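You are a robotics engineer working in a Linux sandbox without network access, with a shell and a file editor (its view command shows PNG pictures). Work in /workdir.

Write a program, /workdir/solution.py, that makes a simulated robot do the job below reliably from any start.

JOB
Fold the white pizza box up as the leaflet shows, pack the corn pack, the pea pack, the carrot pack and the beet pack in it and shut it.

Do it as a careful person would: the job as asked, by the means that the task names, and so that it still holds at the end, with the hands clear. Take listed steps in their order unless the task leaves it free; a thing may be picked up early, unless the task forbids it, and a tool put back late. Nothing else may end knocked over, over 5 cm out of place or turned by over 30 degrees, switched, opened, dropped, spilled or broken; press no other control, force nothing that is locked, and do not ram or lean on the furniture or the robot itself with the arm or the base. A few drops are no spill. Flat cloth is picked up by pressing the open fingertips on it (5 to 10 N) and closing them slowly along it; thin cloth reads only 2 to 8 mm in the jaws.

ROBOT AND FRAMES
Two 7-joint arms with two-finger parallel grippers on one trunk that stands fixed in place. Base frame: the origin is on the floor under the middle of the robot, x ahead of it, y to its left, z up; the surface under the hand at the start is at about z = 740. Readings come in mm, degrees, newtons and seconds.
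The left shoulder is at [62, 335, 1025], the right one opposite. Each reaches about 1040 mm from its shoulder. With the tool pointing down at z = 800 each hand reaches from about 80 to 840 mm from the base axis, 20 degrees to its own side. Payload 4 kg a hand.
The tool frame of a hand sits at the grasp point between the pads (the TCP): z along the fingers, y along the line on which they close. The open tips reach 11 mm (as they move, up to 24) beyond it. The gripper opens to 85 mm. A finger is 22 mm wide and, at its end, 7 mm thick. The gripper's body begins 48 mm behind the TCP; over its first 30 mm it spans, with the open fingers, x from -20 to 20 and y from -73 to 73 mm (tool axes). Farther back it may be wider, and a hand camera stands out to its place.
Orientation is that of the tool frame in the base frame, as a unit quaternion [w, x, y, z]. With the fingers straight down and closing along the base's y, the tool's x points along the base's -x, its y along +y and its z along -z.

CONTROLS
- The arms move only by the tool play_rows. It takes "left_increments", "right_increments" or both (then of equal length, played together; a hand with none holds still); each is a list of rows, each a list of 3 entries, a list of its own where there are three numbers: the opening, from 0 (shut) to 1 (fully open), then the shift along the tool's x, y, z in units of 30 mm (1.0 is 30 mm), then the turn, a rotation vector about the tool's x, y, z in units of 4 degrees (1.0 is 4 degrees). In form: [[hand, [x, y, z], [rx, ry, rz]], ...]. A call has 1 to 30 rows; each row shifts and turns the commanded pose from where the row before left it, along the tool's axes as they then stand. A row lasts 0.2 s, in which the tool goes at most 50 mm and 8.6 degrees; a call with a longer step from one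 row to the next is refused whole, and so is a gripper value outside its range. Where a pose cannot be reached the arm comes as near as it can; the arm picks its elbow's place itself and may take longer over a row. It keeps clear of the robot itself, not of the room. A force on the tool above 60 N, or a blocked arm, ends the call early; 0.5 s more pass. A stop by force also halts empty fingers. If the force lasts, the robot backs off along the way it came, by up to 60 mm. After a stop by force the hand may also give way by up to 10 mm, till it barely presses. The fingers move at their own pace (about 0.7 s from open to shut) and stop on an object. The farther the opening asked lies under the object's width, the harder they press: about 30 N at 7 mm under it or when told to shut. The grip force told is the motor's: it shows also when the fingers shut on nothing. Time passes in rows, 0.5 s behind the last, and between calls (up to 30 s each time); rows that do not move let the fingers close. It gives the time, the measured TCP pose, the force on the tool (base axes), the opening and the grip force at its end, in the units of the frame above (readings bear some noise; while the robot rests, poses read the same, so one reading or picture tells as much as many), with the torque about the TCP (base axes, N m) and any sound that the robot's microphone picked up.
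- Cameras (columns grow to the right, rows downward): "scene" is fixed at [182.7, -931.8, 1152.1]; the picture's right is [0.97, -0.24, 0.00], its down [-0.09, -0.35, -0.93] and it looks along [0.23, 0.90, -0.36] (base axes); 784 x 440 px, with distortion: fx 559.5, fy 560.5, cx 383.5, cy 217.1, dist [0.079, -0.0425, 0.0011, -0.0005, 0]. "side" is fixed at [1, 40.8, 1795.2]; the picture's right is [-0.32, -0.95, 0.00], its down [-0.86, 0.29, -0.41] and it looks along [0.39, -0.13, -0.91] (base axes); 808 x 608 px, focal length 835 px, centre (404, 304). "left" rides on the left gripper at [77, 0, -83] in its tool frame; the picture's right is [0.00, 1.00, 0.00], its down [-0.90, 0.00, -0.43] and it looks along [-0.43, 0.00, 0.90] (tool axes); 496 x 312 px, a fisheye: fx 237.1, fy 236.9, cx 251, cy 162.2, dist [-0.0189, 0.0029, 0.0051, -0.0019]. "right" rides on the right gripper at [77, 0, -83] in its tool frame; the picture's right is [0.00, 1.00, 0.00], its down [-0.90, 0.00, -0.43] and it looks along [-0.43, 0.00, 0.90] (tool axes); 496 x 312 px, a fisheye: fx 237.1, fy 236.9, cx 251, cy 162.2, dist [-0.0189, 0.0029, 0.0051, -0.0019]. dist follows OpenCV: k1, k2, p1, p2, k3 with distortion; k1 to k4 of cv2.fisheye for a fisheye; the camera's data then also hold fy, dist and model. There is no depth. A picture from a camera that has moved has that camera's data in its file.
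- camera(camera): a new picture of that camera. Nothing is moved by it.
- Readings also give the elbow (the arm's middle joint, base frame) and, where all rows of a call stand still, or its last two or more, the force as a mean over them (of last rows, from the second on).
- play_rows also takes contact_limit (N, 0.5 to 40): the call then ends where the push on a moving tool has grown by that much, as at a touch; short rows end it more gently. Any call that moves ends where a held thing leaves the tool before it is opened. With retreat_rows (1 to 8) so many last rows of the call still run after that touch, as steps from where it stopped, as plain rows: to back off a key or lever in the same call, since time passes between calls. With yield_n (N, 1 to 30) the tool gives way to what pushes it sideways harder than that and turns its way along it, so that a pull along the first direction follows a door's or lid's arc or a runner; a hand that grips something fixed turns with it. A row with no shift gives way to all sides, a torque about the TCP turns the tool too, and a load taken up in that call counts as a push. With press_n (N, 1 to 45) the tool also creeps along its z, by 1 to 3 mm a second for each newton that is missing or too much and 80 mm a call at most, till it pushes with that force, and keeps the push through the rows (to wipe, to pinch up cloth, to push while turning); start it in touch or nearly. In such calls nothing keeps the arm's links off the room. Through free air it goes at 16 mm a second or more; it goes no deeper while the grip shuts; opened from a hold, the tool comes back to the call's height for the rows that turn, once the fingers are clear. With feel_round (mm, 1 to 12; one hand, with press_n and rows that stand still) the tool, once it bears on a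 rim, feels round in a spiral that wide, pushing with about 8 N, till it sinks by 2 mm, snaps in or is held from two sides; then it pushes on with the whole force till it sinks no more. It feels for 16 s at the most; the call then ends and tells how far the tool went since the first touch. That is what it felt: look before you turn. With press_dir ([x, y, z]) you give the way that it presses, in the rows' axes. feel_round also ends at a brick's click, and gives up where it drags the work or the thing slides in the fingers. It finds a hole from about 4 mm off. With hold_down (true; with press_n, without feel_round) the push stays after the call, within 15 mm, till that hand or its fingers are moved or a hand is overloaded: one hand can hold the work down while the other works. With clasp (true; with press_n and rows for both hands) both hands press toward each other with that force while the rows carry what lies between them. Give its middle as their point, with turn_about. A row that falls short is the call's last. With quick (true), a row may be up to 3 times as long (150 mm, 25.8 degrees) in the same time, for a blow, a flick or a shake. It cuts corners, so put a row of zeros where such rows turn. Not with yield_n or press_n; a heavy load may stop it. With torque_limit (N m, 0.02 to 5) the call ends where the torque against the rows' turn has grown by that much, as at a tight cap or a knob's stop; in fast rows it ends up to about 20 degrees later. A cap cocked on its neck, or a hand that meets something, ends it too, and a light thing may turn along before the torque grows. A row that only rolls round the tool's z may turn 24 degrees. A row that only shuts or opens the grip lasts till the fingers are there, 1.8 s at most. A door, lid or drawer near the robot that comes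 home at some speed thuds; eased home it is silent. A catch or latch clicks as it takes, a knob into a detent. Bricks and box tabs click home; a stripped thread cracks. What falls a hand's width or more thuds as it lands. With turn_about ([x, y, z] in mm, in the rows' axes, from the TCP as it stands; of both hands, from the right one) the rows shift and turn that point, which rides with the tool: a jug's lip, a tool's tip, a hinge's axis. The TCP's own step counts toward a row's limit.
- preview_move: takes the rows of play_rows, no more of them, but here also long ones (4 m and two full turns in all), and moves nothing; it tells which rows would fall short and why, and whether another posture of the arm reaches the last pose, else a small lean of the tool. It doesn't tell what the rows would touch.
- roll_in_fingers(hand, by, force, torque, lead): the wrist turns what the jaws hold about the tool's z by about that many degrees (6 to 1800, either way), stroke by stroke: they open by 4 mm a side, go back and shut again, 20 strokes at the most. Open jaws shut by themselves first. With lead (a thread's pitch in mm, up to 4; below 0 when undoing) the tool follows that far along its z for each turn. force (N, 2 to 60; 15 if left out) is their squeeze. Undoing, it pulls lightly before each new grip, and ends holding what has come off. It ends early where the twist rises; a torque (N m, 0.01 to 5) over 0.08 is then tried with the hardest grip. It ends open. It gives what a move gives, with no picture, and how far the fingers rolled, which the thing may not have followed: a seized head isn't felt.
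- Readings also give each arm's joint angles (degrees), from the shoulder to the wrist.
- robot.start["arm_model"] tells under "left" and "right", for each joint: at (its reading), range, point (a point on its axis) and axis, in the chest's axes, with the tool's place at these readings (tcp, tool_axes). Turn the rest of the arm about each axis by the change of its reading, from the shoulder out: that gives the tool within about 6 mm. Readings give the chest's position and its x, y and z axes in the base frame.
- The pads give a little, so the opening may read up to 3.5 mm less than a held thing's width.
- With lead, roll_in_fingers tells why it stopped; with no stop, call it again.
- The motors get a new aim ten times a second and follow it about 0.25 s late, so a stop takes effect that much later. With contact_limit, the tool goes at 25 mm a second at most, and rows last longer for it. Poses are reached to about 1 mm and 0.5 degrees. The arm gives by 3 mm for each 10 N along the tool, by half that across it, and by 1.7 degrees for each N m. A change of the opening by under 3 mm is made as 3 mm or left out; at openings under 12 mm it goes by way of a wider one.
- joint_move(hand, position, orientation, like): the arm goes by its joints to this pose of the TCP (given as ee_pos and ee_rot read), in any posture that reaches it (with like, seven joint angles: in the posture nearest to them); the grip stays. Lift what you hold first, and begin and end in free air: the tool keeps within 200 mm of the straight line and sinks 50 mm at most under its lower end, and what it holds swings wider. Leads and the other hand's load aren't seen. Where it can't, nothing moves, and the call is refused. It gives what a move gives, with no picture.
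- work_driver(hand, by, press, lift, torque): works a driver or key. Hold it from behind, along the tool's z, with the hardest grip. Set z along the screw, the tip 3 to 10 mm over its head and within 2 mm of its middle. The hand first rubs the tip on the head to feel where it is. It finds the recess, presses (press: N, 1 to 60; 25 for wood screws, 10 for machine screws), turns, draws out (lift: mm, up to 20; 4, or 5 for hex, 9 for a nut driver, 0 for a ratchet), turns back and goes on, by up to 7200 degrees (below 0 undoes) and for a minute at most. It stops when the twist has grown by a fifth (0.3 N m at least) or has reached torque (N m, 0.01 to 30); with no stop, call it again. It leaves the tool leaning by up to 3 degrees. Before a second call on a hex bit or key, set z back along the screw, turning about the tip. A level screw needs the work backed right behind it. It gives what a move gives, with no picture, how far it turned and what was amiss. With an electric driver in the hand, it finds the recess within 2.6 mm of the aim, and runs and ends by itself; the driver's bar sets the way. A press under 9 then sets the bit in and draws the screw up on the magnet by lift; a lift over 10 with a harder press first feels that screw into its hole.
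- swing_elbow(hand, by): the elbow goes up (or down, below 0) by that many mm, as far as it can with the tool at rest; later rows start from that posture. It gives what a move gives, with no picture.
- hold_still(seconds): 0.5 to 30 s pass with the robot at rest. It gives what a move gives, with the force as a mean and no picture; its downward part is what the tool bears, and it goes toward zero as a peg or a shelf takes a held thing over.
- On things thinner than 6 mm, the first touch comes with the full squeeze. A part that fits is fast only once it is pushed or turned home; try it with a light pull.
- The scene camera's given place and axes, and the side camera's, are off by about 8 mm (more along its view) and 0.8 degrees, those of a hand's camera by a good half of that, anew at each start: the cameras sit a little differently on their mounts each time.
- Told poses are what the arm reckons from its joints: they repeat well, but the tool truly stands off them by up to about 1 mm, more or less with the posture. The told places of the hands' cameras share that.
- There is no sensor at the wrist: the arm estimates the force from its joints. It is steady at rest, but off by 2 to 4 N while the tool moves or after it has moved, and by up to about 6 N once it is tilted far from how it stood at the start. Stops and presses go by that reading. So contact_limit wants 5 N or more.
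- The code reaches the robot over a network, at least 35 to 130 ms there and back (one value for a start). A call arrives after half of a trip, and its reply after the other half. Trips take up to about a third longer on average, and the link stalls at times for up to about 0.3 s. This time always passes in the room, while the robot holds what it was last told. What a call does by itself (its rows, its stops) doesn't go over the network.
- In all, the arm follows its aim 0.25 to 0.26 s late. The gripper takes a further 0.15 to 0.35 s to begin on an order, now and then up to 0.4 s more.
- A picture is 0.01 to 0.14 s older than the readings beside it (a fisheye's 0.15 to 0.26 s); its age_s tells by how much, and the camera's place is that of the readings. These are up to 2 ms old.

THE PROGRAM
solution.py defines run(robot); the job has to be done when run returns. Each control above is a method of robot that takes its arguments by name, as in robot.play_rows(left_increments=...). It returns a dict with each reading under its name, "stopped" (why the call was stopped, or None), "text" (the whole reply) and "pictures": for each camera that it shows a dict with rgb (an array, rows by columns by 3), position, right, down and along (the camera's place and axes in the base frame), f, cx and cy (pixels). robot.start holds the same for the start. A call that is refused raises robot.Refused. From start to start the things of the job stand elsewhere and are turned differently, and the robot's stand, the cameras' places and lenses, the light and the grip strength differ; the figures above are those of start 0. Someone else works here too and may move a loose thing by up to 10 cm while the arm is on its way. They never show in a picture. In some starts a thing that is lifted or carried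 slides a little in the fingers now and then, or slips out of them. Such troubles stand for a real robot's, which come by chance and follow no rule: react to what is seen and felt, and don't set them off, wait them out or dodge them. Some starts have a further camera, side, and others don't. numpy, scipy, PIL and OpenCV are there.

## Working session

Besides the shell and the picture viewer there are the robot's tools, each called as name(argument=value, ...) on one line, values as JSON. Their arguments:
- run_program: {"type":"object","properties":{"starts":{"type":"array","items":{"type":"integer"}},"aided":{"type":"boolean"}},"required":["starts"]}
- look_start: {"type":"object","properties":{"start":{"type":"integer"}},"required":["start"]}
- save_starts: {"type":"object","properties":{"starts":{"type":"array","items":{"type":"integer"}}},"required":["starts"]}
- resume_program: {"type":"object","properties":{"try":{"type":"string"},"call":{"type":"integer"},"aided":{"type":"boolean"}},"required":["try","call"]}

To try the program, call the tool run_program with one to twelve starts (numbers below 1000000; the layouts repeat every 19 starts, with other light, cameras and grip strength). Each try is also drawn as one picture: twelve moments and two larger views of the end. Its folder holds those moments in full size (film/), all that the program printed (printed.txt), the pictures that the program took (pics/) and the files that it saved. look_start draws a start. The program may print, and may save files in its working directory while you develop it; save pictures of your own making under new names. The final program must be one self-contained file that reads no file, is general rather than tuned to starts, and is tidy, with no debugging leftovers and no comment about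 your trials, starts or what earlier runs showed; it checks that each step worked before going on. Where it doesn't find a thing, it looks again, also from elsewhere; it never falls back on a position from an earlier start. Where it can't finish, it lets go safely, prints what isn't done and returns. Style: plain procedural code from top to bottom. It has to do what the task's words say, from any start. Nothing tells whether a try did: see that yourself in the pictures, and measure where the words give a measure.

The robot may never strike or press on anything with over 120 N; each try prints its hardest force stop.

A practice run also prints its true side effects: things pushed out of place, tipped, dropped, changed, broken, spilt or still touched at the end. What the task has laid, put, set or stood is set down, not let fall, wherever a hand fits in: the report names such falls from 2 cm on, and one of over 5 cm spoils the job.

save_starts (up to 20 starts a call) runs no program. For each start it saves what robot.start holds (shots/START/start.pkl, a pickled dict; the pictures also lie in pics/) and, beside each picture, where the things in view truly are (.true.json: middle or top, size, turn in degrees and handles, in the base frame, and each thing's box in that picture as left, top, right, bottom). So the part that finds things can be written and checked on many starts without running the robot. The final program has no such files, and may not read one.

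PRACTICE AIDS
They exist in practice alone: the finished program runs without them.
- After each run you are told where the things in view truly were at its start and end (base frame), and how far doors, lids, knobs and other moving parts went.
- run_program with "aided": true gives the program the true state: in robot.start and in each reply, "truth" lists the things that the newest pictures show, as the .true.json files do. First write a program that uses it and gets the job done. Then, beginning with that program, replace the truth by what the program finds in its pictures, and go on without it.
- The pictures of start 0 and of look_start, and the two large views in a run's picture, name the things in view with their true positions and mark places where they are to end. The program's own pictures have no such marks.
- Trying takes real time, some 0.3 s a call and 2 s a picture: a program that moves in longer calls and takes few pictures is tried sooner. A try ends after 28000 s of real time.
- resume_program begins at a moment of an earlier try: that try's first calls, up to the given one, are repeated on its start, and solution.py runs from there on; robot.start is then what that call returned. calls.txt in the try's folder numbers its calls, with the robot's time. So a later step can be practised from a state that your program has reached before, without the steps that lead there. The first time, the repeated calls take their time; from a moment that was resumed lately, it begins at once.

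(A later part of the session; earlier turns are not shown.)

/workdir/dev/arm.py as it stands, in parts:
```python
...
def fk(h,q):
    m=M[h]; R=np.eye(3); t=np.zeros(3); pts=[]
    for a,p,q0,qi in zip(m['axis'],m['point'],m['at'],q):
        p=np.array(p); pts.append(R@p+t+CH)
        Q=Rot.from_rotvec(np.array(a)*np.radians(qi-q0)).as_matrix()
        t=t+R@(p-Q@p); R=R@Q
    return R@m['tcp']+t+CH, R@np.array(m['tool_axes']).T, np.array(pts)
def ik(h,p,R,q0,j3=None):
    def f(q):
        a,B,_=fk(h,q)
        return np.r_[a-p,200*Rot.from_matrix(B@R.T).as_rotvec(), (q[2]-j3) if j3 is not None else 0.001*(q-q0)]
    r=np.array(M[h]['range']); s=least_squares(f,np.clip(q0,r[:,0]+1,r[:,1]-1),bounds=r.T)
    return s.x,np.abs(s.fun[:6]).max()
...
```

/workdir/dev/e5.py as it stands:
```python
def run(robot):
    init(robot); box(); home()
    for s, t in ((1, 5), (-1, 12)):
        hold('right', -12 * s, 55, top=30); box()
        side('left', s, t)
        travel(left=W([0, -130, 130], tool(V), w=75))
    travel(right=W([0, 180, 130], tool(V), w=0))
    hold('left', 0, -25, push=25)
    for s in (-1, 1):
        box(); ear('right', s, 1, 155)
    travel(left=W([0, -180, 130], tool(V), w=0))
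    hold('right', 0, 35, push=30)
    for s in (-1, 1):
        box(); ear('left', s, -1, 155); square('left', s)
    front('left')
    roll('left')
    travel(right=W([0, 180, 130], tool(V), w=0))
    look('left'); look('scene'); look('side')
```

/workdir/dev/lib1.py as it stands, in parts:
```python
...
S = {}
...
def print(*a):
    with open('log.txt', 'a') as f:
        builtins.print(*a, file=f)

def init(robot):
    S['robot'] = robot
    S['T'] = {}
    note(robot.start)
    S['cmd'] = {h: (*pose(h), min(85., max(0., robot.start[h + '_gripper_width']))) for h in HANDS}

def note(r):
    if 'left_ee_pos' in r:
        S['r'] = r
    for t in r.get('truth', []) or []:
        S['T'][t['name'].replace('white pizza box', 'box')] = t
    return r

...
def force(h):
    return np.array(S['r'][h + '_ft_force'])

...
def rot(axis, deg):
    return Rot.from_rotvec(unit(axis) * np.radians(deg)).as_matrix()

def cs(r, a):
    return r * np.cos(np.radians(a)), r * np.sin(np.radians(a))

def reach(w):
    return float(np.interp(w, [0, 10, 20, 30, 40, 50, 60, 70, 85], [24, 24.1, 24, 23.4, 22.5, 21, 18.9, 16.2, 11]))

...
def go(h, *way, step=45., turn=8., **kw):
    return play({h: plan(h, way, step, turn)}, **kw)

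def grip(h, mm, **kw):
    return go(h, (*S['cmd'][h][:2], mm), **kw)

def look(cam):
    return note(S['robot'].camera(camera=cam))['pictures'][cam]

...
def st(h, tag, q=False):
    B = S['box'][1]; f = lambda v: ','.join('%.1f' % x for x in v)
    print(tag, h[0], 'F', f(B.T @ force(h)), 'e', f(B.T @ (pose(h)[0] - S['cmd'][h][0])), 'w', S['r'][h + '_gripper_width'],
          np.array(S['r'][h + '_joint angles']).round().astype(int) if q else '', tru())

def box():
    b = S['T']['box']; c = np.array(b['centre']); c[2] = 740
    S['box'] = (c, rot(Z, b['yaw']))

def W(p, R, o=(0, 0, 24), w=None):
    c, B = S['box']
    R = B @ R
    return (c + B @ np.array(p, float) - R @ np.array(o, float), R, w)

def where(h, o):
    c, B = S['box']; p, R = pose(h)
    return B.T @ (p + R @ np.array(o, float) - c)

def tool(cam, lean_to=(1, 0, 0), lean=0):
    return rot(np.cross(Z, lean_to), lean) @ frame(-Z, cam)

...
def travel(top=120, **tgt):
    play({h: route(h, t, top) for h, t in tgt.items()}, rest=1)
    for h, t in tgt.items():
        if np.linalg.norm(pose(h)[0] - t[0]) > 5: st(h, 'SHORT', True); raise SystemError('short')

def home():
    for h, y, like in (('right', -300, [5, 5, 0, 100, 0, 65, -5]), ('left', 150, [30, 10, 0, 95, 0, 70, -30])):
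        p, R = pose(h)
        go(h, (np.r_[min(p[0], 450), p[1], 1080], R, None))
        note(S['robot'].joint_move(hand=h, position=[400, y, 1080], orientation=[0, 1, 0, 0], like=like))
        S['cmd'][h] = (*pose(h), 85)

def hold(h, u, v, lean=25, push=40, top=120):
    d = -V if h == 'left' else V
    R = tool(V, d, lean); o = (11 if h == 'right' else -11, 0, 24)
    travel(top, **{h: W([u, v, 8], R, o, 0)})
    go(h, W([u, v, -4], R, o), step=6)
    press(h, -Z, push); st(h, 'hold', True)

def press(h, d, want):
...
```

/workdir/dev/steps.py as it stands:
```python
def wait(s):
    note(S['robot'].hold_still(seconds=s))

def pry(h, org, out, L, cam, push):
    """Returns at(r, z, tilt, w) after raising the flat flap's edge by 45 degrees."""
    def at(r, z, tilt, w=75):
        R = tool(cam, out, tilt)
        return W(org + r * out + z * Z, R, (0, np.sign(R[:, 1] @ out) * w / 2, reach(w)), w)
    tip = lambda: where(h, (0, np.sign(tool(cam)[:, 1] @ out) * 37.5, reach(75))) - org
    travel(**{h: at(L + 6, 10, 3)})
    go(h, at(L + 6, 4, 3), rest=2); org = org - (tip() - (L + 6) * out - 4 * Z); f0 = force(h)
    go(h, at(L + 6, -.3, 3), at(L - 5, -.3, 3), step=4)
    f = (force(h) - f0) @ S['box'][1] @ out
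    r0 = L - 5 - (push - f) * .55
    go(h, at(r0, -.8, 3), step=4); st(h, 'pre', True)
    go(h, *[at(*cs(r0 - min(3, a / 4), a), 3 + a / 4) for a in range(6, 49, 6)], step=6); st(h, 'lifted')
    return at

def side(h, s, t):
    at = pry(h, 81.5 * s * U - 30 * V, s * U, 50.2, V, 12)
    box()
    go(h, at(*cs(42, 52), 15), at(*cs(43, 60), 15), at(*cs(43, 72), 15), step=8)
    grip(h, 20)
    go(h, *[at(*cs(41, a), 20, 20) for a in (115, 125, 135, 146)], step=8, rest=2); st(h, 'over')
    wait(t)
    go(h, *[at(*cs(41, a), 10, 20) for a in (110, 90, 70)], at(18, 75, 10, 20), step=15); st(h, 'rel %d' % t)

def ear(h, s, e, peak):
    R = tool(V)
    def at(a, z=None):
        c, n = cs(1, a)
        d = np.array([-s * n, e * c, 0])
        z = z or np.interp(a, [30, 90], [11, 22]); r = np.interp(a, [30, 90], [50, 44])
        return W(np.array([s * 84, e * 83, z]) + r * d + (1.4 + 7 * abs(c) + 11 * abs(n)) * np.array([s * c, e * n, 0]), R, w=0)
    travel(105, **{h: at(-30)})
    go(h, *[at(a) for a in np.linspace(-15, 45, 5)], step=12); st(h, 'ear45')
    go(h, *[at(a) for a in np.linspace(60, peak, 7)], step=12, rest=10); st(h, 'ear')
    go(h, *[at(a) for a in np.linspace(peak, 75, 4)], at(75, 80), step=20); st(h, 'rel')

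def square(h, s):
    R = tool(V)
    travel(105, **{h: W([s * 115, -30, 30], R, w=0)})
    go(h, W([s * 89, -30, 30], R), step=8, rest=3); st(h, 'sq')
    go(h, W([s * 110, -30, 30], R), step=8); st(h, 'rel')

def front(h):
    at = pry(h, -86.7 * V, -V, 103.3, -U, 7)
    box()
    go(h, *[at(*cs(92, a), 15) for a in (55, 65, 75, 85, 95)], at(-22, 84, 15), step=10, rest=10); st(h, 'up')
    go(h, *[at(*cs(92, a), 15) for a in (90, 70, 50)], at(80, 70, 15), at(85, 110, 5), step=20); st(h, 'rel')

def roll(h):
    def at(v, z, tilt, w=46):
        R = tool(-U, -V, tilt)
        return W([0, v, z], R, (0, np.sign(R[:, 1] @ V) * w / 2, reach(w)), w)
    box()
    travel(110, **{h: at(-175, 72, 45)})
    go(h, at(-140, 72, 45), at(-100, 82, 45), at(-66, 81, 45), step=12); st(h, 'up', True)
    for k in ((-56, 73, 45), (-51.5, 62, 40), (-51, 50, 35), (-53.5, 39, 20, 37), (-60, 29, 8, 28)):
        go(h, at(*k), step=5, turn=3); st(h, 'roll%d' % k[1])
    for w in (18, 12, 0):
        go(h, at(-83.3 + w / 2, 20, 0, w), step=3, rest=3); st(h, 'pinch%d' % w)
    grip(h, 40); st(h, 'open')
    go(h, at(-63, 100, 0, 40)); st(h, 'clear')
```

View /workdir/a.png

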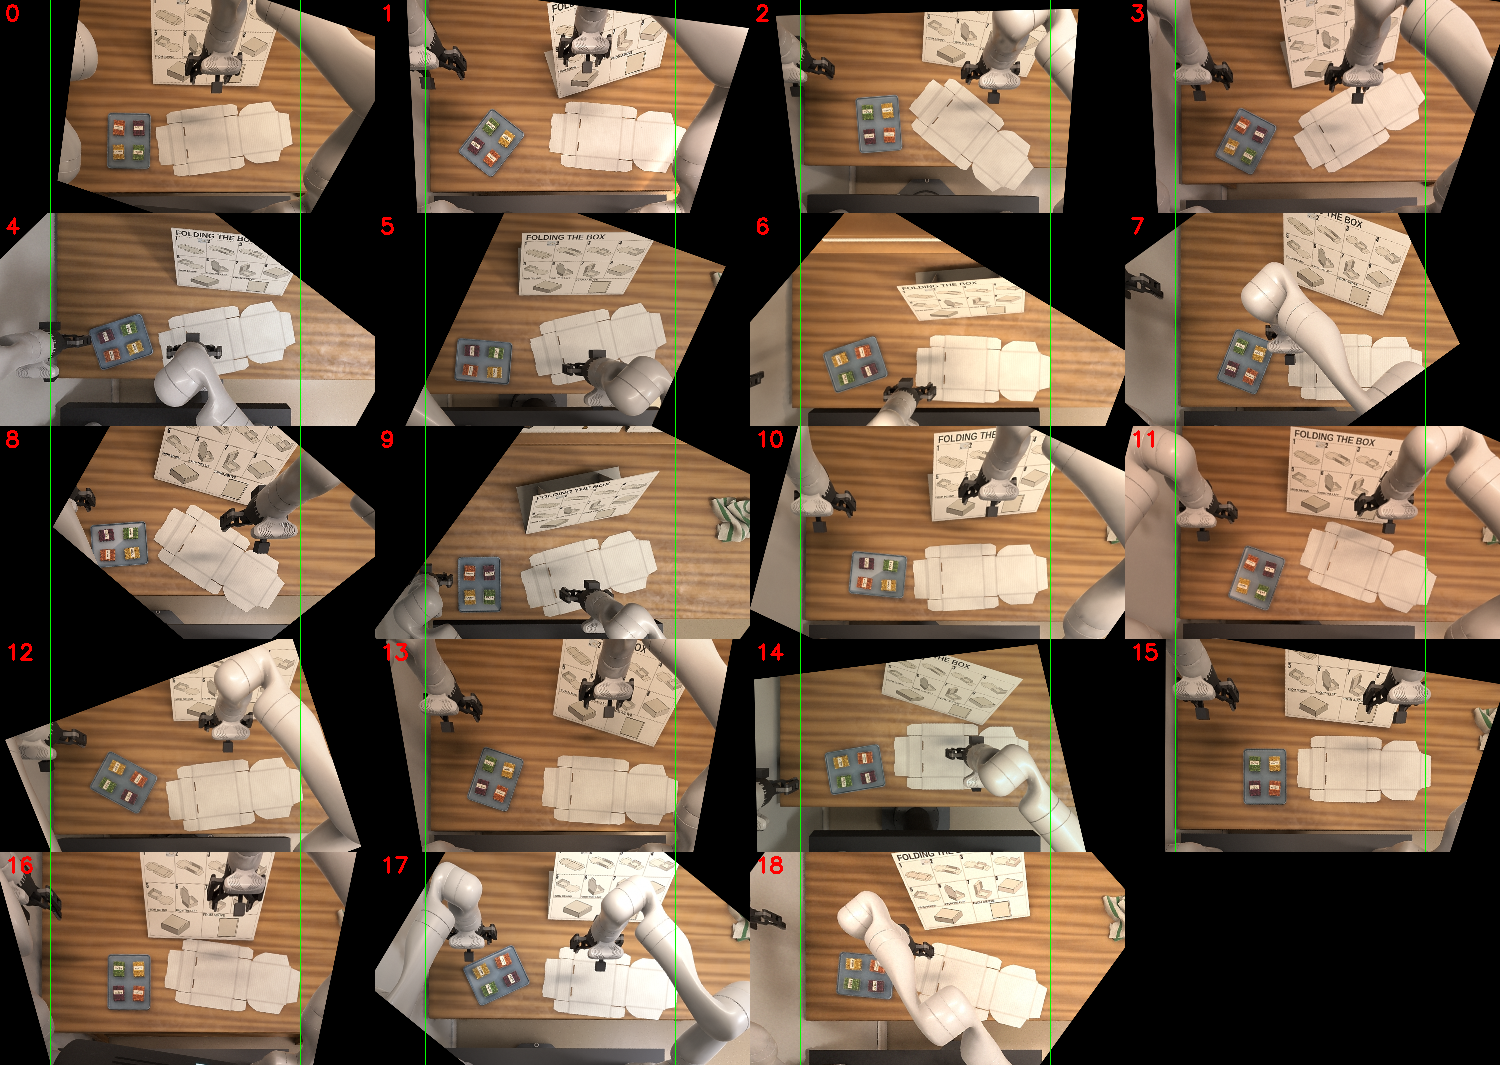

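```bash
cd /workdir/dev; python3 - <<'EOF'
from arm import *
import lib1
from lib1 import tool,W,S,rot,U,V,Z,reach
for c,yaw in (((388,-125),187),((400,-170),170)):
  S['box']=(np.array([*c,740.]),rot(Z,yaw))
  for cam in (-U,U):
   for j3 in (0,):
    q=np.array([44,41,2,112,-6,26,-46 if cam[0]<0 else 130.]); print(c,cam,j3)
    for v,z,t in ((-175,110,0),(-175,110,15),(-175,110,25),(-175,110,35),(-175,72,45),(-66,81,45),(-51,50,35),(-53,39,20),(-83,20,0)):
        R=tool(cam,-V,t); p,R,_=W([0,v,z],R,(0,np.sign(R[:,1]@V)*23,22)); q,e=ik('left',p,R,q,j3); print('  ',t,q.round(),round(e,1),fk('left',q)[2][3].round())
EOF
```

```text
(388, -125) [-1. -0. -0.] 0
   0 [ 40.  25.   0. 110.   0.  45. -47.] 0.0 [ 200.  219. 1406.]
   15 [ 30.  21.   0. 122. -25.  30. -17.] 0.0 [ 195.  257. 1416.]
   25 [ 23.  22.  -0. 129. -55.  27.  19.] 0.0 [ 207.  274. 1415.]
   35 [ 15.  26.  -0. 134. -81.  33.  54.] 0.0 [ 238.  289. 1404.]
   45 [   7.   41.   -0.  139. -103.   45.   89.] 0.0 [ 332.  304. 1345.]
   45 [  26.   40.   -0.  131. -113.   40.   77.] 0.0 [ 304.  218. 1349.]
   35 [  33.   39.    0.  124. -106.   27.   62.] 0.0 [ 286.  187. 1350.]
   20 [ 41.  37.   0. 114. -45.  19.  -6.] 0.0 [ 256.  166. 1359.]
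   0 [ 48.  41.   0. 101.   0.  38. -55.] 0.0 [ 251.  127. 1340.]
(388, -125) [1. 0. 0.] 0
   0 [ 40.  25.  -0. 110.   0.  45. 133.] 0.0 [ 200.  219. 1406.]
   15 [ 30.  21.  -0. 122. -25.  30. 163.] 0.0 [ 195.  257. 1416.]
   25 [ 18.  22. -10. 126. -34.  24. 175.] 13.6 [ 210.  286. 1415.]
   35 [ -3.  27. -32. 127. -30.  18. 175.] 28.6 [ 250.  346. 1400.]
   45 [  6.  41.  -0. 139.  77. -45.  89.] 0.0 [ 332.  305. 1344.]
   45 [ 26.  40.  -0. 131.  67. -40.  77.] 0.0 [ 304.  218. 1349.]
   35 [ 33.  39.  -0. 124.  74. -27.  62.] 0.0 [ 286.  187. 1350.]
   20 [ 41.  37.   0. 114. 135. -19.  -6.] 0.0 [ 256.  165. 1359.]
   0 [ 50.  41.   4. 101. 175. -38. -50.] 1.3 [ 243.  120. 1340.]
(400, -170) [-1. -0. -0.] 0
   0 [ 39.  34.   0.  94.   0.  52. -29.] 0.0 [ 246.  187. 1374.]
   15 [ 29.  32.  -0. 102. -21.  43.  -4.] 0.0 [ 255.  226. 1383.]
   25 [ 23.  33.  -0. 107. -38.  42.  17.] 0.0 [ 272.  247. 1379.]
   35 [ 17.  36.   0. 110. -54.  45.  37.] 0.0 [ 297.  265. 1367.]
   45 [ 11.  45.  -0. 112. -70.  49.  59.] 0.0 [ 355.  279. 1320.]
   45 [ 25.  45.  -0. 109. -78.  44.  52.] 0.0 [ 332.  207. 1321.]
   35 [ 32.  45.   0. 105. -68.  35.  37.] 0.0 [ 316.  175. 1321.]
   20 [ 40.  44.   0.  98. -33.  33.  -3.] 0.0 [ 287.  147. 1328.]
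   0 [ 48.  47.   0.  87.   0.  46. -38.] 0.0 [ 272.  106. 1311.]
(400, -170) [1. 0. 0.] 0
   0 [ 39.  34.  -0.  94.   0.  52. 151.] 0.0 [ 246.  187. 1374.]
   15 [ 29.  32.  -1. 102. -20.  43. 175.] 0.4 [ 256.  227. 1382.]
   25 [ 14.  34. -17. 104. -18.  38. 175.] 12.8 [ 287.  279. 1375.]
   35 [ -3.  40. -34. 106. -14.  33. 175.] 20.0 [ 328.  349. 1349.]
   45 [-18.  57. -50. 110.  -0.  23. 175.] 15.7 [ 392.  447. 1256.]
   45 [  1.  53. -43. 105. -14.  20. 175.] 19.3 [ 395.  331. 1280.]
   35 [ 18.  48. -26. 101. -23.  23. 175.] 16.5 [ 358.  240. 1308.]
   20 [ 39.  44.  -1.  97. -31.  32. 175.] 1.1 [ 289.  149. 1328.]
   0 [ 48.  47.   0.  87.   0.  46. 142.] 0.0 [ 272.  106. 1311.]
```

```bash
cd /workdir/dev; python3 - <<'EOF'
s=open('steps.py').read()
s=s.replace("def pry(h, org, out, L, cam, push):","def pry(h, org, out, L, cam, push, more):")
a=s.index("    f = (force(h) - f0)"); b=s.index("    return at")
s=s[:a]+'''    r0 = L - 5
    for _ in range(2):
        f = (force(h) - f0) @ S['box'][1] @ out
        if f > push - 1.5: break
        r0 -= (push - f) * .6
        go(h, at(r0, -1.3, 3), step=4); st(h, 'pre')
    go(h, *[at(*cs(r0 - more * min(1, a / 18), a), 3 + a / 4) for a in range(6, 55, 6)], step=6); st(h, 'lifted')
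'''+s[b:]
s=s.replace("50.2, V, 12)","50.2, V, 14, 3)")
s=s.replace("""    at = pry(h, -86.7 * V, -V, 103.3, -U, 7)
    box()
    go(h, *[at(*cs(92, a), 15) for a in (55, 65, 75, 85, 95)], at(-22, 84, 15), step=10, rest=10); st(h, 'up')""","""    at0 = pry(h, -120 * V, -V, 70, -U, 8, 7)
    at = lambda r, z, t: at0(r - 33.3, z, t)
    box()
    go(h, *[at(*cs(86, a), 15) for a in (45, 55, 65, 75, 85, 95)], at(-20, 80, 15), step=10, rest=10); st(h, 'up')""")
s=s.replace("    travel(110, **{h: at(-175, 72, 45)})\n    go(h, at(-140","    swing(h, at(-175, 130, 45), [15, 30, 0, 130, -85, 40, 60])\n    go(h, at(-175, 72, 45), rest=3); go(h, at(-140")
s=s.replace("st(h, 'clear')","st(h, 'clear', True)")
s=s.replace("W([s * 89, -30, 30], R)","W([s * 91, -30, 30], R)")
open('steps.py','w').write(s)
s=open('lib1.py').read()
s+='''def swing(h, tgt, like):
    x, y, z, w = Rot.from_matrix(tgt[1]).as_quat()
    r = note(S['robot'].joint_move(hand=h, position=tgt[0].tolist(), orientation=[w, x, y, z], like=like))
    S['cmd'][h] = (tgt[0], tgt[1], S['cmd'][h][2]); st(h, 'swing %s' % r['stopped'], True)

def bias(h, d):
    p, R, _ = S['cmd'][h]
    go(h, (p + S['box'][1] @ d, R, None))

'''
open('lib1.py','w').write(s)
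s=open('e5.py').read()
s=s.replace("55, top=30); box()","40, top=30, push=45); bias('right', 3 * s * U); box()")
open('e5.py','w').write(s)
EOF
cat lib1.py steps.py e5.py > ../solution.py
```

```text
(no output)
```

run_program(starts=[0], aided=true)

```text
start 0: the program ran to its end; ended at 205 s after 89 calls; force stops 0; side effects: none; picture: runs/021_start0/film.png
truly, at the start (base frame, mm): white pizza box middle [387.0, -125.0, 741.0], turned -173.0 degrees; corn pack middle [336.0, 221.0, 753.0], turned -88.0 degrees; white pizza box inside top [387.0, -127.0, 743.0], turned -173.0 degrees; pea pack middle [334.0, 143.0, 753.0], turned -93.0 degrees; carrot pack middle [432.0, 219.0, 753.0], turned -95.0 degrees; beet pack middle [430.0, 141.0, 753.0], turned -89.0 degrees; white pizza box left side middle [493.0, -112.0, 741.0], turned to -0.0 degrees (shut 90.0, open 0.0); white pizza box left front ear middle [478.0, 0.0, 741.0], turned to -0.0 degrees (shut 90.0, open 0.0); white pizza box front wall middle [373.0, -14.0, 741.0], turned to -0.0 degrees (shut 90.0, open 0.0); white pizza box wall top middle [369.0, 14.0, 741.0], turned to -0.0 degrees (shut 90.0, open 0.0); box folding leaflet middle [701.0, -128.0, 873.0], turned -91.0 degrees; white pizza box left back ear middle [507.0, -222.0, 741.0], turned to 0.0 degrees (shut 90.0, open 0.0); white pizza box back wall middle [401.0, -236.0, 741.0], turned to -0.0 degrees (shut 90.0, open 0.0); white pizza box inner wall middle [365.0, 42.0, 741.0], turned to 0.0 degrees (shut 90.0, open 0.0); white pizza box right side middle [281.0, -139.0, 741.0], turned to -0.0 degrees (shut 90.0, open 0.0); white pizza box right front ear middle [267.0, -27.0, 741.0], turned to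 -0.0 degrees (shut 90.0, open 0.0)
truly, at the end (base frame, mm): white pizza box middle [389.0, -126.0, 742.0], turned -172.0 degrees; corn pack middle [336.0, 221.0, 753.0], turned -88.0 degrees; white pizza box inside top [389.0, -127.0, 743.0], turned -172.0 degrees; pea pack middle [334.0, 143.0, 753.0], turned -93.0 degrees; carrot pack middle [432.0, 219.0, 753.0], turned -95.0 degrees; beet pack middle [430.0, 141.0, 753.0], turned -89.0 degrees; white pizza box inner wall middle [376.0, -29.0, 800.0], turned to 70.7 degrees (shut 90.0, open 0.0); white pizza box wall top middle [373.0, -8.0, 784.0], turned to 26.5 degrees (shut 90.0, open 0.0); white pizza box front wall middle [375.0, -24.0, 761.0], turned to 51.6 degrees (shut 90.0, open 0.0); white pizza box right front ear middle [322.0, -48.0, 770.0], turned to 85.5 degrees (shut 90.0, open 0.0); white pizza box left front ear middle [432.0, -33.0, 769.0], turned to 84.6 degrees (shut 90.0, open 0.0); white pizza box left side middle [472.0, -115.0, 767.0], turned to 85.0 degrees (shut 90.0, open 0.0); white pizza box right side middle [305.0, -137.0, 766.0], turned to 82.7 degrees (shut 90.0, open 0.0); white pizza box lid middle [418.0, -342.0, 741.0], turned to 0.0 degrees (shut 90.0, open 0.0); white pizza box right back ear middle [344.0, -218.0, 770.0], turned to 85.7 degrees (shut 90.0, open 0.0); white pizza box back wall middle [404.0, -236.0, 742.0], turned to -0.0 degrees (shut 90.0, open 0.0)
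truly, parts that move: white pizza box left side turns from 90 (shut) to 0 (open) degrees: -0 at the start, -0 to 142.3 on the way, 85 at the end; white pizza box left front ear turns from 90 (shut) to 0 (open) degrees: -0 at the start, -17.2 to 152.7 on the way, 84.6 at the end; white pizza box front wall turns from 90 (shut) to 0 (open) degrees: -0 at the start, -0 to 90.6 on the way, 51.6 at the end; white pizza box wall top turns from 90 (shut) to 0 (open) degrees: -0 at the start, -0 to 57.4 on the way, 26.5 at the end; white pizza box left back ear turns from 90 (shut) to 0 (open) degrees: 0 at the start, -17.1 to 155.5 on the way, 86.1 at the end; white pizza box back wall turns from 90 (shut) to 0 (open) degrees: -0 at the start, -0 to -0 on the way, -0 at the end; white pizza box inner wall turns from 90 (shut) to 0 (open) degrees: 0 at the start, 0 to 122.2 on the way, 70.7 at the end; white pizza box right side turns from 90 (shut) to 0 (open) degrees: -0 at the start, -0 to 141.6 on the way, 82.7 at the end
```

```bash
cd /workdir; ./lg
```

```text
hold r F 3.4,2.1,42.2 e -0.5,-0.5,16.2 w 0.0 [ -5  41 -15 123 -44  23 -48] box=387,-125,741/-173/0
pre l F 11.0,-2.1,3.6 e 7.5,0.4,1.0 w 77.5  
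pre l F 12.8,-1.3,2.7 e 9.5,0.6,1.0 w 78.0  
lifted l F 18.3,-5.6,5.4 e 11.0,-0.8,1.5 w 79.1  RS=35 box=390,-125,741/-174/0
over l F 8.9,-4.2,8.9 e 3.0,0.0,4.4 w 20.5  RS=140 RF=-11 RB=-11
rel 5 l F 0.8,-0.5,-1.3 e -0.5,-0.5,0.3 w 19.6  RS=82 RF=0 RB=0
hold r F 4.6,4.2,45.0 e 0.0,-0.6,16.7 w 0.0 [ -8  40 -18 127 -47  19 -45] box=387,-125,741/-174/0
pre l F -11.0,0.6,-0.3 e -8.9,-0.7,2.5 w 76.8  LS=1 box=388,-125,741/-174/0
pre l F -12.7,1.2,-1.0 e -10.7,-0.6,2.9 w 77.3  LS=2 box=388,-125,741/-173/0
lifted l F -11.7,-0.3,5.6 e -10.8,-1.3,6.9 w 78.0  LS=47 box=387,-125,741/-173/0
over l F -6.0,-2.7,8.2 e -5.2,-0.4,6.1 w 20.5  LS=140 LF=-10 LB=-10 box=388,-125,741/-173/0
rel 12 l F 0.4,-1.1,-1.6 e 0.3,-0.2,0.8 w 20.0  LS=85 LF=-5 LB=-5
hold l F 4.2,-9.6,26.1 e -1.9,0.2,14.0 w 0.0 [ 28  46 -24 110  10   7  32] 
ear45 r F -3.6,2.0,-0.2 e 0.9,-0.6,-0.1 w 0.0  LS=90 LB=46
ear r F -0.7,2.2,0.3 e 0.2,-0.6,0.1 w 0.0  LS=78 LB=156
rel r F -1.6,0.2,-0.3 e 0.1,0.1,0.2 w 0.0  LB=86
ear45 r F 0.7,1.9,0.5 e 0.6,-1.1,0.3 w 0.0  RS=91 RB=45 box=389,-126,741/-173/0
ear r F -2.4,1.6,0.5 e -0.1,-1.4,1.1 w 0.0  RS=76 RB=155
rel r F -1.2,0.1,-0.4 e 0.8,-0.7,0.6 w 0.0  RB=86
hold r F 0.6,2.4,30.0 e 0.4,-0.7,11.7 w 0.0 [-14  43 -28 125 -24  17 -67] box=388,-125,741/-173/0
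ear45 l F -0.4,-2.4,-0.9 e -0.3,-1.2,0.0 w 0.0  LS=91 LF=44
ear l F 2.3,-1.0,-0.7 e 0.0,-1.4,0.7 w 0.0  LS=78 LF=153
rel l F 1.0,-1.1,-1.2 e 0.3,-0.6,1.2 w 0.0  LF=85
sq l F -7.3,1.2,-1.5 e -4.3,-0.9,0.9 w 0.0  LS=92
rel l F 0.3,0.3,-0.5 e 0.1,-1.0,0.4 w 0.0  LS=85
ear45 l F 2.2,-1.5,-0.6 e 0.0,-1.8,-0.3 w 0.0  RS=91 RF=41
ear l F 0.1,-1.0,-0.4 e 0.2,-2.1,0.3 w 0.0  RS=76 RF=154 box=389,-125,741/-173/0
rel l F -0.3,-0.9,-1.9 e 0.7,-1.6,0.6 w 0.0  RF=86
sq l F 3.4,0.5,-0.2 e 1.6,-1.4,-0.1 w 0.0  RS=92
rel l F -0.9,-0.4,-1.0 e -0.0,-2.3,-0.1 w 0.0  RS=83
lifted l F -0.3,-5.0,0.4 e -0.7,-2.8,0.2 w 76.4  WT=13 IW=61 box=389,-126,741/-173/0
up l F -2.0,-2.5,1.9 e 0.1,-1.2,1.0 w 75.7  LS=84 LF=86 FW=69 WT=12 IW=66
rel l F 0.5,-0.3,-1.2 e -0.2,-1.2,-0.3 w 75.7  LF=85 FW=35 WT=1 IW=35
swing None l F -0.7,-1.9,-3.3 e 0.1,-0.2,-0.0 w 75.7 [  8  29   2 137 -89  44  70] 
up l F -1.8,-4.7,-1.8 e 0.1,-0.9,0.6 w 46.5 [  23   40   -4  130 -114   38   78] RS=82 LF=89 RF=89 FW=84 WT=6 IW=49
roll73 l F -1.9,-2.7,-0.2 e 0.5,-0.7,0.4 w 46.7  FW=89 WT=8 IW=58
roll62 l F -0.8,-1.1,0.7 e 0.9,-0.2,1.0 w 46.7  LF=91 RF=91 FW=91 WT=11 IW=71 box=389,-126,741/-172/0
roll50 l F -0.6,-2.0,1.5 e 0.5,-0.5,1.0 w 46.7  WT=12 IW=90
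roll39 l F 1.0,-0.2,1.8 e -0.3,0.0,1.6 w 37.3  LF=90 RF=90 FW=90 WT=10 IW=109
roll29 l F 2.2,-0.1,8.7 e -0.4,1.4,5.5 w 32.4  RS=83 WT=16 IW=114
pinch18 l F 1.8,5.5,11.4 e -0.4,5.6,8.5 w 23.2  LS=86 RS=86 WT=31 IW=118 box=389,-125,741/-172/0
pinch12 l F 1.6,2.1,5.2 e -0.6,1.7,4.0 w 14.5  LS=87 RS=87 WT=46 IW=122
pinch0 l F -0.0,0.5,2.5 e -0.5,-0.4,2.2 w 9.2  LS=88 RS=88 FW=91 WT=57
open l F -0.6,0.5,0.3 e 0.0,-0.2,0.7 w 40.5  LF=89 RF=89 FW=88 WT=42 IW=109
clear l F 0.9,-0.1,-0.3 e 0.4,-1.4,0.8 w 40.0 [ 72  39  36  94 -26  56 -34] LS=85 RS=83 LF=85 RF=86 FW=52 WT=26 IW=71
```

```bash
cd /workdir/dev; python3 - <<'EOF'
s=open('steps.py').read()
a=s.index("def side("); b=s.index("def ear(")
s=s[:a]+'''def crease(h, org, out, L, cam, peak, t=10):
    at = pry(h, org, out, L, cam, 14, 2)
    box(); r = L - 9
    go(h, at(*cs(r, 58), 15), at(*cs(r + 2, 66), 15), at(*cs(r + 2, 72), 15), step=8)
    grip(h, 20); st(h, 'closed')
    go(h, *[at(*cs(r, a), 20, 20) for a in np.linspace(120, peak, 5)], step=8, rest=2); st(h, 'over', True)
    wait(t)
    go(h, *[at(*cs(r, a), 10, 20) for a in (130, 110, 90, 70)], at(18, 75, 10, 20), step=15); st(h, 'rel')

'''+s[b:]
s=s.replace("; st(h, 'ear45')","").replace("rest=10); st(h, 'ear')","rest=10)").replace("; st(h, 'sq')","")
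a=s.index("def roll(")
s=s[:a]+'''def roll(h):
    def at(v, z, tilt, w=46):
        R = tool(-U, -V, tilt)
        return W([-35, v, z], R, (0, np.sign(R[:, 1] @ V) * w / 2, reach(w)), w)
    box()
    swing(h, at(-175, 130, 45), [15, 30, 0, 130, -85, 40, 60])
    go(h, at(-175, 66, 45), rest=3); go(h, at(-135, 66, 45), at(-100, 78, 45), at(-66, 79, 45), step=12); st(h, 'up')
    go(h, at(-56, 73, 45), at(-51.5, 62, 40), at(-51, 50, 35), step=5, turn=3)
    for k in ((-53.5, 39, 20, 37), (-60, 33, 8, 28), (-74, 28, 0, 18), (-78.3, 22, 0, 10)):
        go(h, at(*k), step=5, turn=3); st(h, 'roll%d' % k[1])

def seat():
    h = 'right'; R = tool(V + .8 * U, V, 20); o = (0, 0, 24)
    travel(100, right=W([48, -78, 70], R, o, 0)); st(h, 'above', True)
    go(h, W([48, -78, 54], R, o), step=6); st(h, 'touch')
    for f in (15, 25, 35):
        press(h, -Z, f); st(h, 'press'); print(where(h, o))
    grip('left', 0, rest=2); st('left', 'pinch')
    go(h, W([48, -78, 80], R, o)); st(h, 'off')
    grip('left', 40, rest=2); st('left', 'open')
    travel(right=W([0, 180, 130], tool(V), w=0))

'''
open('steps.py','w').write(s)
EOF
cat > e5.py <<'EOF'
def run(robot):
    init(robot); box(); home()
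    hold('right', -12, 40, push=45); bias('right', 3 * U); box()
    crease('left', 81.5 * U - 30 * V, U, 50.2, V, 146)
    travel(right=W([0, 180, 130], tool(V), w=75))
    hold('left', 12, -35, push=45); bias('left', -3 * U); box()
    crease('right', -81.5 * U + 35 * V, -U, 50.2, V, 146)
    for s in (-1, 1):
        box(); ear('right', s, 1, 158)
    travel(left=W([0, -180, 130], tool(V), w=0))
    hold('right', 0, 35, push=30)
    for s in (-1, 1):
        box(); ear('left', s, -1, 158); square('left', s)
    front('left')
    roll('left')
    seat()
    go('left', W([-35, -83, 120], tool(-U)))
    look('left'); look('scene'); look('side')
EOF
cat lib1.py steps.py e5.py > ../solution.py
```

```text
(no output)
```

run_program(starts=[0], aided=true)

```text
start 0: the program ran to its end; ended at 211 s after 95 calls; force stops 0; side effects: none; picture: runs/022_start0/film.png
truly, at the start (base frame, mm): white pizza box middle [387.0, -125.0, 741.0], turned -173.0 degrees; corn pack middle [336.0, 221.0, 753.0], turned -88.0 degrees; white pizza box inside top [387.0, -127.0, 743.0], turned -173.0 degrees; pea pack middle [334.0, 143.0, 753.0], turned -93.0 degrees; carrot pack middle [432.0, 219.0, 753.0], turned -95.0 degrees; beet pack middle [430.0, 141.0, 753.0], turned -89.0 degrees; white pizza box left side middle [493.0, -112.0, 741.0], turned to -0.0 degrees (shut 90.0, open 0.0); white pizza box left front ear middle [478.0, 0.0, 741.0], turned to -0.0 degrees (shut 90.0, open 0.0); white pizza box front wall middle [373.0, -14.0, 741.0], turned to -0.0 degrees (shut 90.0, open 0.0); white pizza box wall top middle [369.0, 14.0, 741.0], turned to -0.0 degrees (shut 90.0, open 0.0); box folding leaflet middle [701.0, -128.0, 873.0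], turned -91.0 degrees; white pizza box left back ear middle [507.0, -222.0, 741.0], turned to 0.0 degrees (shut 90.0, open 0.0); white pizza box back wall middle [401.0, -236.0, 741.0], turned to -0.0 degrees (shut 90.0, open 0.0); white pizza box inner wall middle [365.0, 42.0, 741.0], turned to 0.0 degrees (shut 90.0, open 0.0); white pizza box right side middle [281.0, -139.0, 741.0], turned to -0.0 degrees (shut 90.0, open 0.0); white pizza box right front ear middle [267.0, -27.0, 741.0], turned to -0.0 degrees (shut 90.0, open 0.0)
truly, at the end (base frame, mm): white pizza box middle [390.0, -130.0, 742.0], turned -172.0 degrees; corn pack middle [336.0, 221.0, 753.0], turned -88.0 degrees; white pizza box inside top [390.0, -132.0, 743.0], turned -172.0 degrees; pea pack middle [334.0, 143.0, 753.0], turned -93.0 degrees; carrot pack middle [432.0, 219.0, 753.0], turned -95.0 degrees; beet pack middle [430.0, 141.0, 753.0], turned -89.0 degrees; white pizza box left front ear middle [436.0, -38.0, 773.0], turned to 86.1 degrees (shut 90.0, open 0.0); white pizza box right front ear middle [323.0, -49.0, 769.0], turned to 78.1 degrees (shut 90.0, open 0.0); white pizza box front wall middle [375.0, -19.0, 742.0], turned to -0.0 degrees (shut 90.0, open 0.0); white pizza box left side middle [476.0, -118.0, 766.0], turned to 76.9 degrees (shut 90.0, open 0.0); white pizza box lid middle [420.0, -346.0, 742.0], turned to 0.1 degrees (shut 90.0, open 0.0); white pizza box wall top middle [371.0, 9.0, 742.0], turned to 0.9 degrees (shut 90.0, open 0.0); white pizza box inner wall middle [367.0, 34.0, 751.0], turned to 22.6 degrees (shut 90.0, open 0.0); white pizza box right back ear middle [346.0, -221.0, 769.0], turned to 87.3 degrees (shut 90.0, open 0.0); white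 pizza box left back ear middle [461.0, -206.0, 772.0], turned to 86.9 degrees (shut 90.0, open 0.0); white pizza box back wall middle [405.0, -241.0, 742.0], turned to -0.1 degrees (shut 90.0, open 0.0)
truly, parts that move: white pizza box left side turns from 90 (shut) to 0 (open) degrees: -0 at the start, -0 to 141.5 on the way, 76.9 at the end; white pizza box left front ear turns from 90 (shut) to 0 (open) degrees: -0 at the start, -14.4 to 155.6 on the way, 86.1 at the end; white pizza box front wall turns from 90 (shut) to 0 (open) degrees: -0 at the start, -0 to -0 on the way, -0 at the end; white pizza box wall top turns from 90 (shut) to 0 (open) degrees: -0 at the start, -0 to 14.7 on the way, 0.9 at the end; white pizza box left back ear turns from 90 (shut) to 0 (open) degrees: 0 at the start, -14.4 to 157.5 on the way, 86.9 at the end; white pizza box back wall turns from 90 (shut) to 0 (open) degrees: -0 at the start, -0.1 to 0.3 on the way, -0.1 at the end; white pizza box inner wall turns from 90 (shut) to 0 (open) degrees: 0 at the start, 0 to 53.7 on the way, 22.6 at the end; white pizza box right side turns from 90 (shut) to 0 (open) degrees: -0 at the start, -0 to 142 on the way, 84.5 at the end
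```

```bash
cd /workdir; ./lg; tail -5 runs/$(ls runs | tail -1)/calls.txt
```

```text
hold r F 4.0,3.8,41.6 e -0.2,1.1,15.9 w 0.0 [ -3  40 -11 123 -47  25 -45] box=387,-125,741/-173/0
pre l F 11.9,-0.6,2.0 e 8.9,-0.5,0.2 w 77.5  
pre l F 13.6,-1.4,2.6 e 10.2,-0.6,0.0 w 77.5  
lifted l F 16.6,-5.0,4.6 e 12.0,-1.4,0.5 w 78.9  RS=38 box=389,-125,741/-173/0
closed l F 4.2,-0.9,2.6 e 3.6,-0.2,-0.3 w 20.0  RS=108
over l F 7.5,-3.4,9.6 e 3.8,-0.2,3.8 w 20.0 [ 68  43  -1 100  34  37 -12] RS=140 RF=-11 RB=-11
rel l F 2.0,-0.7,-0.3 e 0.8,-1.0,-1.4 w 19.6  RS=84 RF=-5 RB=-4
hold l F 6.7,-14.8,45.8 e 0.3,0.3,23.0 w 0.0 [ 28  46 -24 112  16   5  25] box=388,-125,741/-173/0
pre r F -12.5,0.8,-0.4 e -6.8,-0.1,2.0 w 76.8  LS=2 box=388,-126,741/-173/0
pre r F -14.0,1.3,-0.2 e -8.0,-0.0,1.8 w 76.8  
lifted r F -13.1,2.0,4.3 e -8.5,0.7,4.6 w 77.5  LS=46
closed r F -2.1,1.4,5.1 e -0.4,-0.0,0.2 w 20.7  LS=111
over r F -7.5,1.3,9.0 e -2.4,-0.9,4.3 w 20.7 [ 26  46   8  91 -11  62 -96] LS=140 LF=-10 LB=-10
rel r F -2.3,0.3,-0.7 e 1.0,-0.5,-0.8 w 20.5  LS=84 LF=-1 LB=-1 box=388,-127,741/-173/0
rel r F 1.4,0.9,-0.9 e 0.7,0.2,-0.7 w 0.0  LS=77 LB=87 box=389,-127,741/-173/0
rel r F -1.7,1.1,-1.5 e 0.5,-0.5,-0.6 w 0.0  RS=76 RB=88
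hold r F 2.8,1.6,29.1 e -0.5,0.7,10.2 w 0.0 [-12  43 -25 124 -28  18 -63] box=389,-126,741/-173/0
rel l F 1.0,-0.7,-0.8 e 0.2,-0.2,-0.4 w 0.0  LS=78 LF=86
rel l F 1.7,-0.2,-0.6 e 1.3,-0.2,-1.6 w 0.0  LS=84
rel l F 0.6,0.0,-1.7 e 0.8,-0.8,0.1 w 0.0  RS=77 RF=89
rel l F 0.0,-0.5,-0.8 e 0.7,-0.8,-1.0 w 0.0  RS=85
lifted l F 0.0,-5.6,3.2 e 0.3,-2.5,0.3 w 76.4  RB=87 WT=15 IW=54 box=390,-129,741/-173/0
up l F -0.4,-1.6,-1.6 e 0.9,-0.5,-1.9 w 74.8  WT=1 IW=23
rel l F 0.7,-0.6,-1.5 e 0.6,-0.5,-0.7 w 74.8  
swing None l F 0.2,-0.8,-2.5 e -0.1,0.4,-0.2 w 74.8 [  6  31   1 131 -84  44  64] box=391,-129,741/-173/0
up l F -1.0,-4.0,-3.0 e -0.1,0.7,-0.7 w 46.0  
roll39 l F 0.2,-1.7,-1.6 e -0.6,0.1,-0.4 w 36.8  LS=83 LF=87
roll33 l F 0.3,-0.5,-1.8 e -0.3,0.4,-1.0 w 28.1  LS=82 LF=88
roll28 l F 0.2,0.3,-1.6 e 0.0,0.9,-0.4 w 17.9  LF=86 box=391,-129,741/-172/0
roll22 l F 0.2,-0.2,-0.9 e -0.4,0.1,-1.1 w 9.9  LF=87
above r F -0.4,0.6,1.0 e -1.0,-0.2,-0.9 w 0.0 [  22   27   -9  126  -38   24 -117] box=390,-129,742/-172/0
touch r F -1.1,0.2,1.3 e -0.9,-0.1,-0.9 w 0.0  
press r F 1.4,1.3,11.4 e -2.5,-0.2,4.3 w 0.0  RS=87 RF=87 box=390,-129,741/-172/0
[ 45.1 -78.3  49.3]
press r F 1.6,2.5,21.9 e -2.4,-0.9,7.8 w 0.0  RS=85 LF=86 RF=79 box=390,-129,742/-172/0
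[ 44.9 -79.   42.7]
press r F 4.7,1.7,30.6 e -2.9,-1.5,12.3 w 0.0  RF=78
[ 44.1 -79.7  36.3]
pinch l F -4.6,-1.4,-23.6 e -1.6,-3.7,-14.6 w 3.2  LF=90 box=391,-125,742/-172/0
off r F -1.4,0.5,-0.6 e -0.7,-0.3,-0.9 w 0.0  LS=77 LF=89 box=390,-131,750/-172/4
open l F -0.2,0.1,-0.5 e 0.2,0.4,-0.9 w 40.0  RS=84 LF=86 box=390,-130,742/-172/0
91 209.8 s play_rows
92 210.9 s play_rows
93 211.0 s camera
94 211.1 s camera
95 211.1 s camera
```

```bash
cd /workdir/dev; python3 - <<'EOF'
s=open('steps.py').read()
a=s.index("def front("); b=s.index("def roll(")
s=s[:a]+'''def front(h):
    at0 = pry(h, -141 * V, -V, 49, -U, 8, 3)
    go(h, *[at0(*cs(48, a), 10) for a in (45, 30)], at0(58, 12, 15), at0(56, 2, 20), step=12); st(h, 'rel')
    at = lambda x, z, t=20: at0(x - 54.3, z, t)
    box()
    go(h, at(86, 2), at(81, 19), at(72, 36), at(50, 61), step=10); st(h, 'half')
    go(h, at(26, 74), at(0, 78), at(-14, 77), step=10, rest=10); st(h, 'up')
    go(h, at(0, 78), at(26, 74), at(50, 61), at(80, 60), at(85, 110, 5), step=20); st(h, 'rel')

'''+s[b:]
s=s.replace("W([-35, v, z]","W([-50, v, z]").replace("tool(V + .8 * U, V, 20)","tool(V, V, 22)").replace("[48, -78","[62, -79")
s+='''def carry(c, yaw):
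    h = 'left'; R = tool(-U)
    box()
    travel(100, left=W([0, -83.3, 28], R, w=40)); grip(h, 0); st(h, 'gripped')
    S['box'] = (np.array([*c, 740.]), rot(Z, yaw))
    go(h, W([0, -83.3, 28], R), step=15, turn=3); st(h, 'moved')
    grip(h, 40); box()

def lid():
    travel(left=W([0, -130, 130], tool(V), w=75))
    hold('right', -15, 280, push=45); bias('right', 3 * U); box()
    crease('left', 76.7 * U + 208 * V, U, 39.3, V, 160)
    travel(right=W([0, 380, 130], tool(V), w=75))
    hold('left', 25, 178, push=45); bias('left', -3 * U); box()
    crease('right', -76.7 * U + 255 * V, -U, 39.3, V, 160)
    crease('right', -35 * U + 299.5 * V, V, 41.5, -U, 172)

'''
open('steps.py','w').write(s)
s=open('e5.py').read()
s=s.replace("""W([-35, -83, 120], tool(-U)))
""","""W([-50, -83, 120], tool(-U)))
    swing('left', W([0, -83, 130], tool(-U)), [45, 30, 0, 100, 0, 45, -50])
""")
open('e5.py','w').write(s)
EOF
cat lib1.py steps.py e5.py > ../solution.py
```

```text
(no output)
```

run_program(starts=[0], aided=true)

```text
start 0: the program crashed; ended at 57 s after 22 calls; force stops 0; side effects: none; picture: runs/023_start0/film.png
truly, at the start (base frame, mm): white pizza box middle [387.0, -125.0, 741.0], turned -173.0 degrees; corn pack middle [336.0, 221.0, 753.0], turned -88.0 degrees; white pizza box inside top [387.0, -127.0, 743.0], turned -173.0 degrees; pea pack middle [334.0, 143.0, 753.0], turned -93.0 degrees; carrot pack middle [432.0, 219.0, 753.0], turned -95.0 degrees; beet pack middle [430.0, 141.0, 753.0], turned -89.0 degrees; white pizza box left side middle [493.0, -112.0, 741.0], turned to -0.0 degrees (shut 90.0, open 0.0); white pizza box left front ear middle [478.0, 0.0, 741.0], turned to -0.0 degrees (shut 90.0,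 open 0.0); white pizza box front wall middle [373.0, -14.0, 741.0], turned to -0.0 degrees (shut 90.0, open 0.0); white pizza box wall top middle [369.0, 14.0, 741.0], turned to -0.0 degrees (shut 90.0, open 0.0); box folding leaflet middle [701.0, -128.0, 873.0], turned -91.0 degrees; white pizza box left back ear middle [507.0, -222.0, 741.0], turned to 0.0 degrees (shut 90.0, open 0.0); white pizza box back wall middle [401.0, -236.0, 741.0], turned to -0.0 degrees (shut 90.0, open 0.0); white pizza box inner wall middle [365.0, 42.0, 741.0], turned to 0.0 degrees (shut 90.0, open 0.0); white pizza box right side middle [281.0, -139.0, 741.0], turned to -0.0 degrees (shut 90.0, open 0.0); white pizza box right front ear middle [267.0, -27.0, 741.0], turned to -0.0 degrees (shut 90.0, open 0.0)
truly, at the end (base frame, mm): white pizza box middle [397.0, -125.0, 742.0], turned -175.0 degrees; corn pack middle [336.0, 221.0, 753.0], turned -88.0 degrees; white pizza box inside top [397.0, -127.0, 743.0], turned -175.0 degrees; pea pack middle [334.0, 143.0, 753.0], turned -93.0 degrees; carrot pack middle [432.0, 219.0, 753.0], turned -95.0 degrees; beet pack middle [430.0, 141.0, 753.0], turned -89.0 degrees; white pizza box right side middle [291.0, -135.0, 742.0], turned to 1.3 degrees (shut 90.0, open 0.0); white pizza box right front ear middle [281.0, -23.0, 742.0], turned to 0.0 degrees (shut 90.0, open 0.0); white pizza box front wall middle [388.0, -14.0, 742.0], turned to 0.0 degrees (shut 90.0, open 0.0); white pizza box right back ear middle [301.0, -245.0, 742.0], turned to 0.0 degrees (shut 90.0, open 0.0); white pizza box wall top middle [385.0, 14.0, 742.0], turned to 0.0 degrees (shut 90.0, open 0.0); white pizza box lid middle [416.0, -343.0, 741.0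], turned to 0.0 degrees (shut 90.0, open 0.0); white pizza box back wall middle [407.0, -237.0, 741.0], turned to -0.0 degrees (shut 90.0, open 0.0); white pizza box inner wall middle [383.0, 42.0, 742.0], turned to 0.0 degrees (shut 90.0, open 0.0); white pizza box left lid wing middle [513.0, -338.0, 742.0], turned to 0.0 degrees (shut 90.0, open 0.0); white pizza box right lid wing middle [320.0, -354.0, 742.0], turned to 0.0 degrees (shut 90.0, open 0.0)
truly, parts that move: white pizza box left side turns from 90 (shut) to 0 (open) degrees: -0 at the start, -0 to -0 on the way, 0 at the end; white pizza box left front ear turns from 90 (shut) to 0 (open) degrees: -0 at the start, -0 to -0 on the way, 0 at the end; white pizza box front wall turns from 90 (shut) to 0 (open) degrees: -0 at the start, -0 to -0 on the way, 0 at the end; white pizza box wall top turns from 90 (shut) to 0 (open) degrees: -0 at the start, -0 to -0 on the way, 0 at the end; white pizza box left back ear turns from 90 (shut) to 0 (open) degrees: 0 at the start, 0 to 0 on the way, 0 at the end; white pizza box back wall turns from 90 (shut) to 0 (open) degrees: -0 at the start, -0 to -0 on the way, -0 at the end; white pizza box inner wall turns from 90 (shut) to 0 (open) degrees: 0 at the start, 0 to 0 on the way, 0 at the end; white pizza box right side turns from 90 (shut) to 0 (open) degrees: -0 at the start, -0 to 1.3 on the way, 1.3 at the end
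Traceback (most recent call last):
  File "solution.py", line 280, in run
    travel(right=W([0, 180, 130], tool(V), w=75))
    ~~~~~~^^^^^^^^^^^^^^^^^^^^^^^^^^^^^^^^^^^^^^^
  File "solution.py", line 147, in travel
    if np.linalg.norm(pose(h)[0] - t[0]) > 5: st(h, 'SHORT', True); raise SystemError('short')
                                                                    ^^^^^^^^^^^^^^^^^^^^^^^^^^
SystemError: short
```

```bash
cd /workdir; ./lg | tail -n +22; tail -5 runs/$(ls runs | tail -1)/calls.txt
```

```text
18 39.6 s play_rows
19 41.6 s play_rows
20 52.1 s hold_still
21 54.3 s play_rows
22 56.6 s play_rows
```

```bash
cd /workdir; ./lg
```

```text
hold r F 2.8,1.8,44.6 e 0.0,0.3,17.9 w 0.0 [ -3  40 -12 123 -47  24 -44] box=387,-125,741/-173/0
pre l F 11.2,-0.8,3.4 e 7.8,1.9,2.0 w 77.5  
  stopped: stopped in row 1 (left hand): the held thing left the tool; the commanded pose is now the measured one
pre l F 6.7,-0.8,7.1 e 5.5,1.5,2.6 w 76.4  box=392,-125,741/-174/0
lifted l F 0.7,-0.8,0.5 e -0.1,0.2,-0.5 w 74.3  RS=1 box=398,-125,741/-175/0
closed l F 1.5,-0.7,0.8 e 0.4,-0.2,-1.0 w 20.0  
over l F 1.7,-0.1,0.1 e 0.7,-0.0,-0.8 w 20.0 [ 67  43   0 100  35  35 -11] box=397,-125,741/-175/0
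rel l F 1.3,-1.3,-0.6 e 0.8,0.2,-0.5 w 20.0  
SHORT r F -2.9,0.4,1.0 e -1.5,0.9,17.5 w 75.7 [ 14  16  12 116  -5  48 -83] box=397,-125,742/-175/0
```

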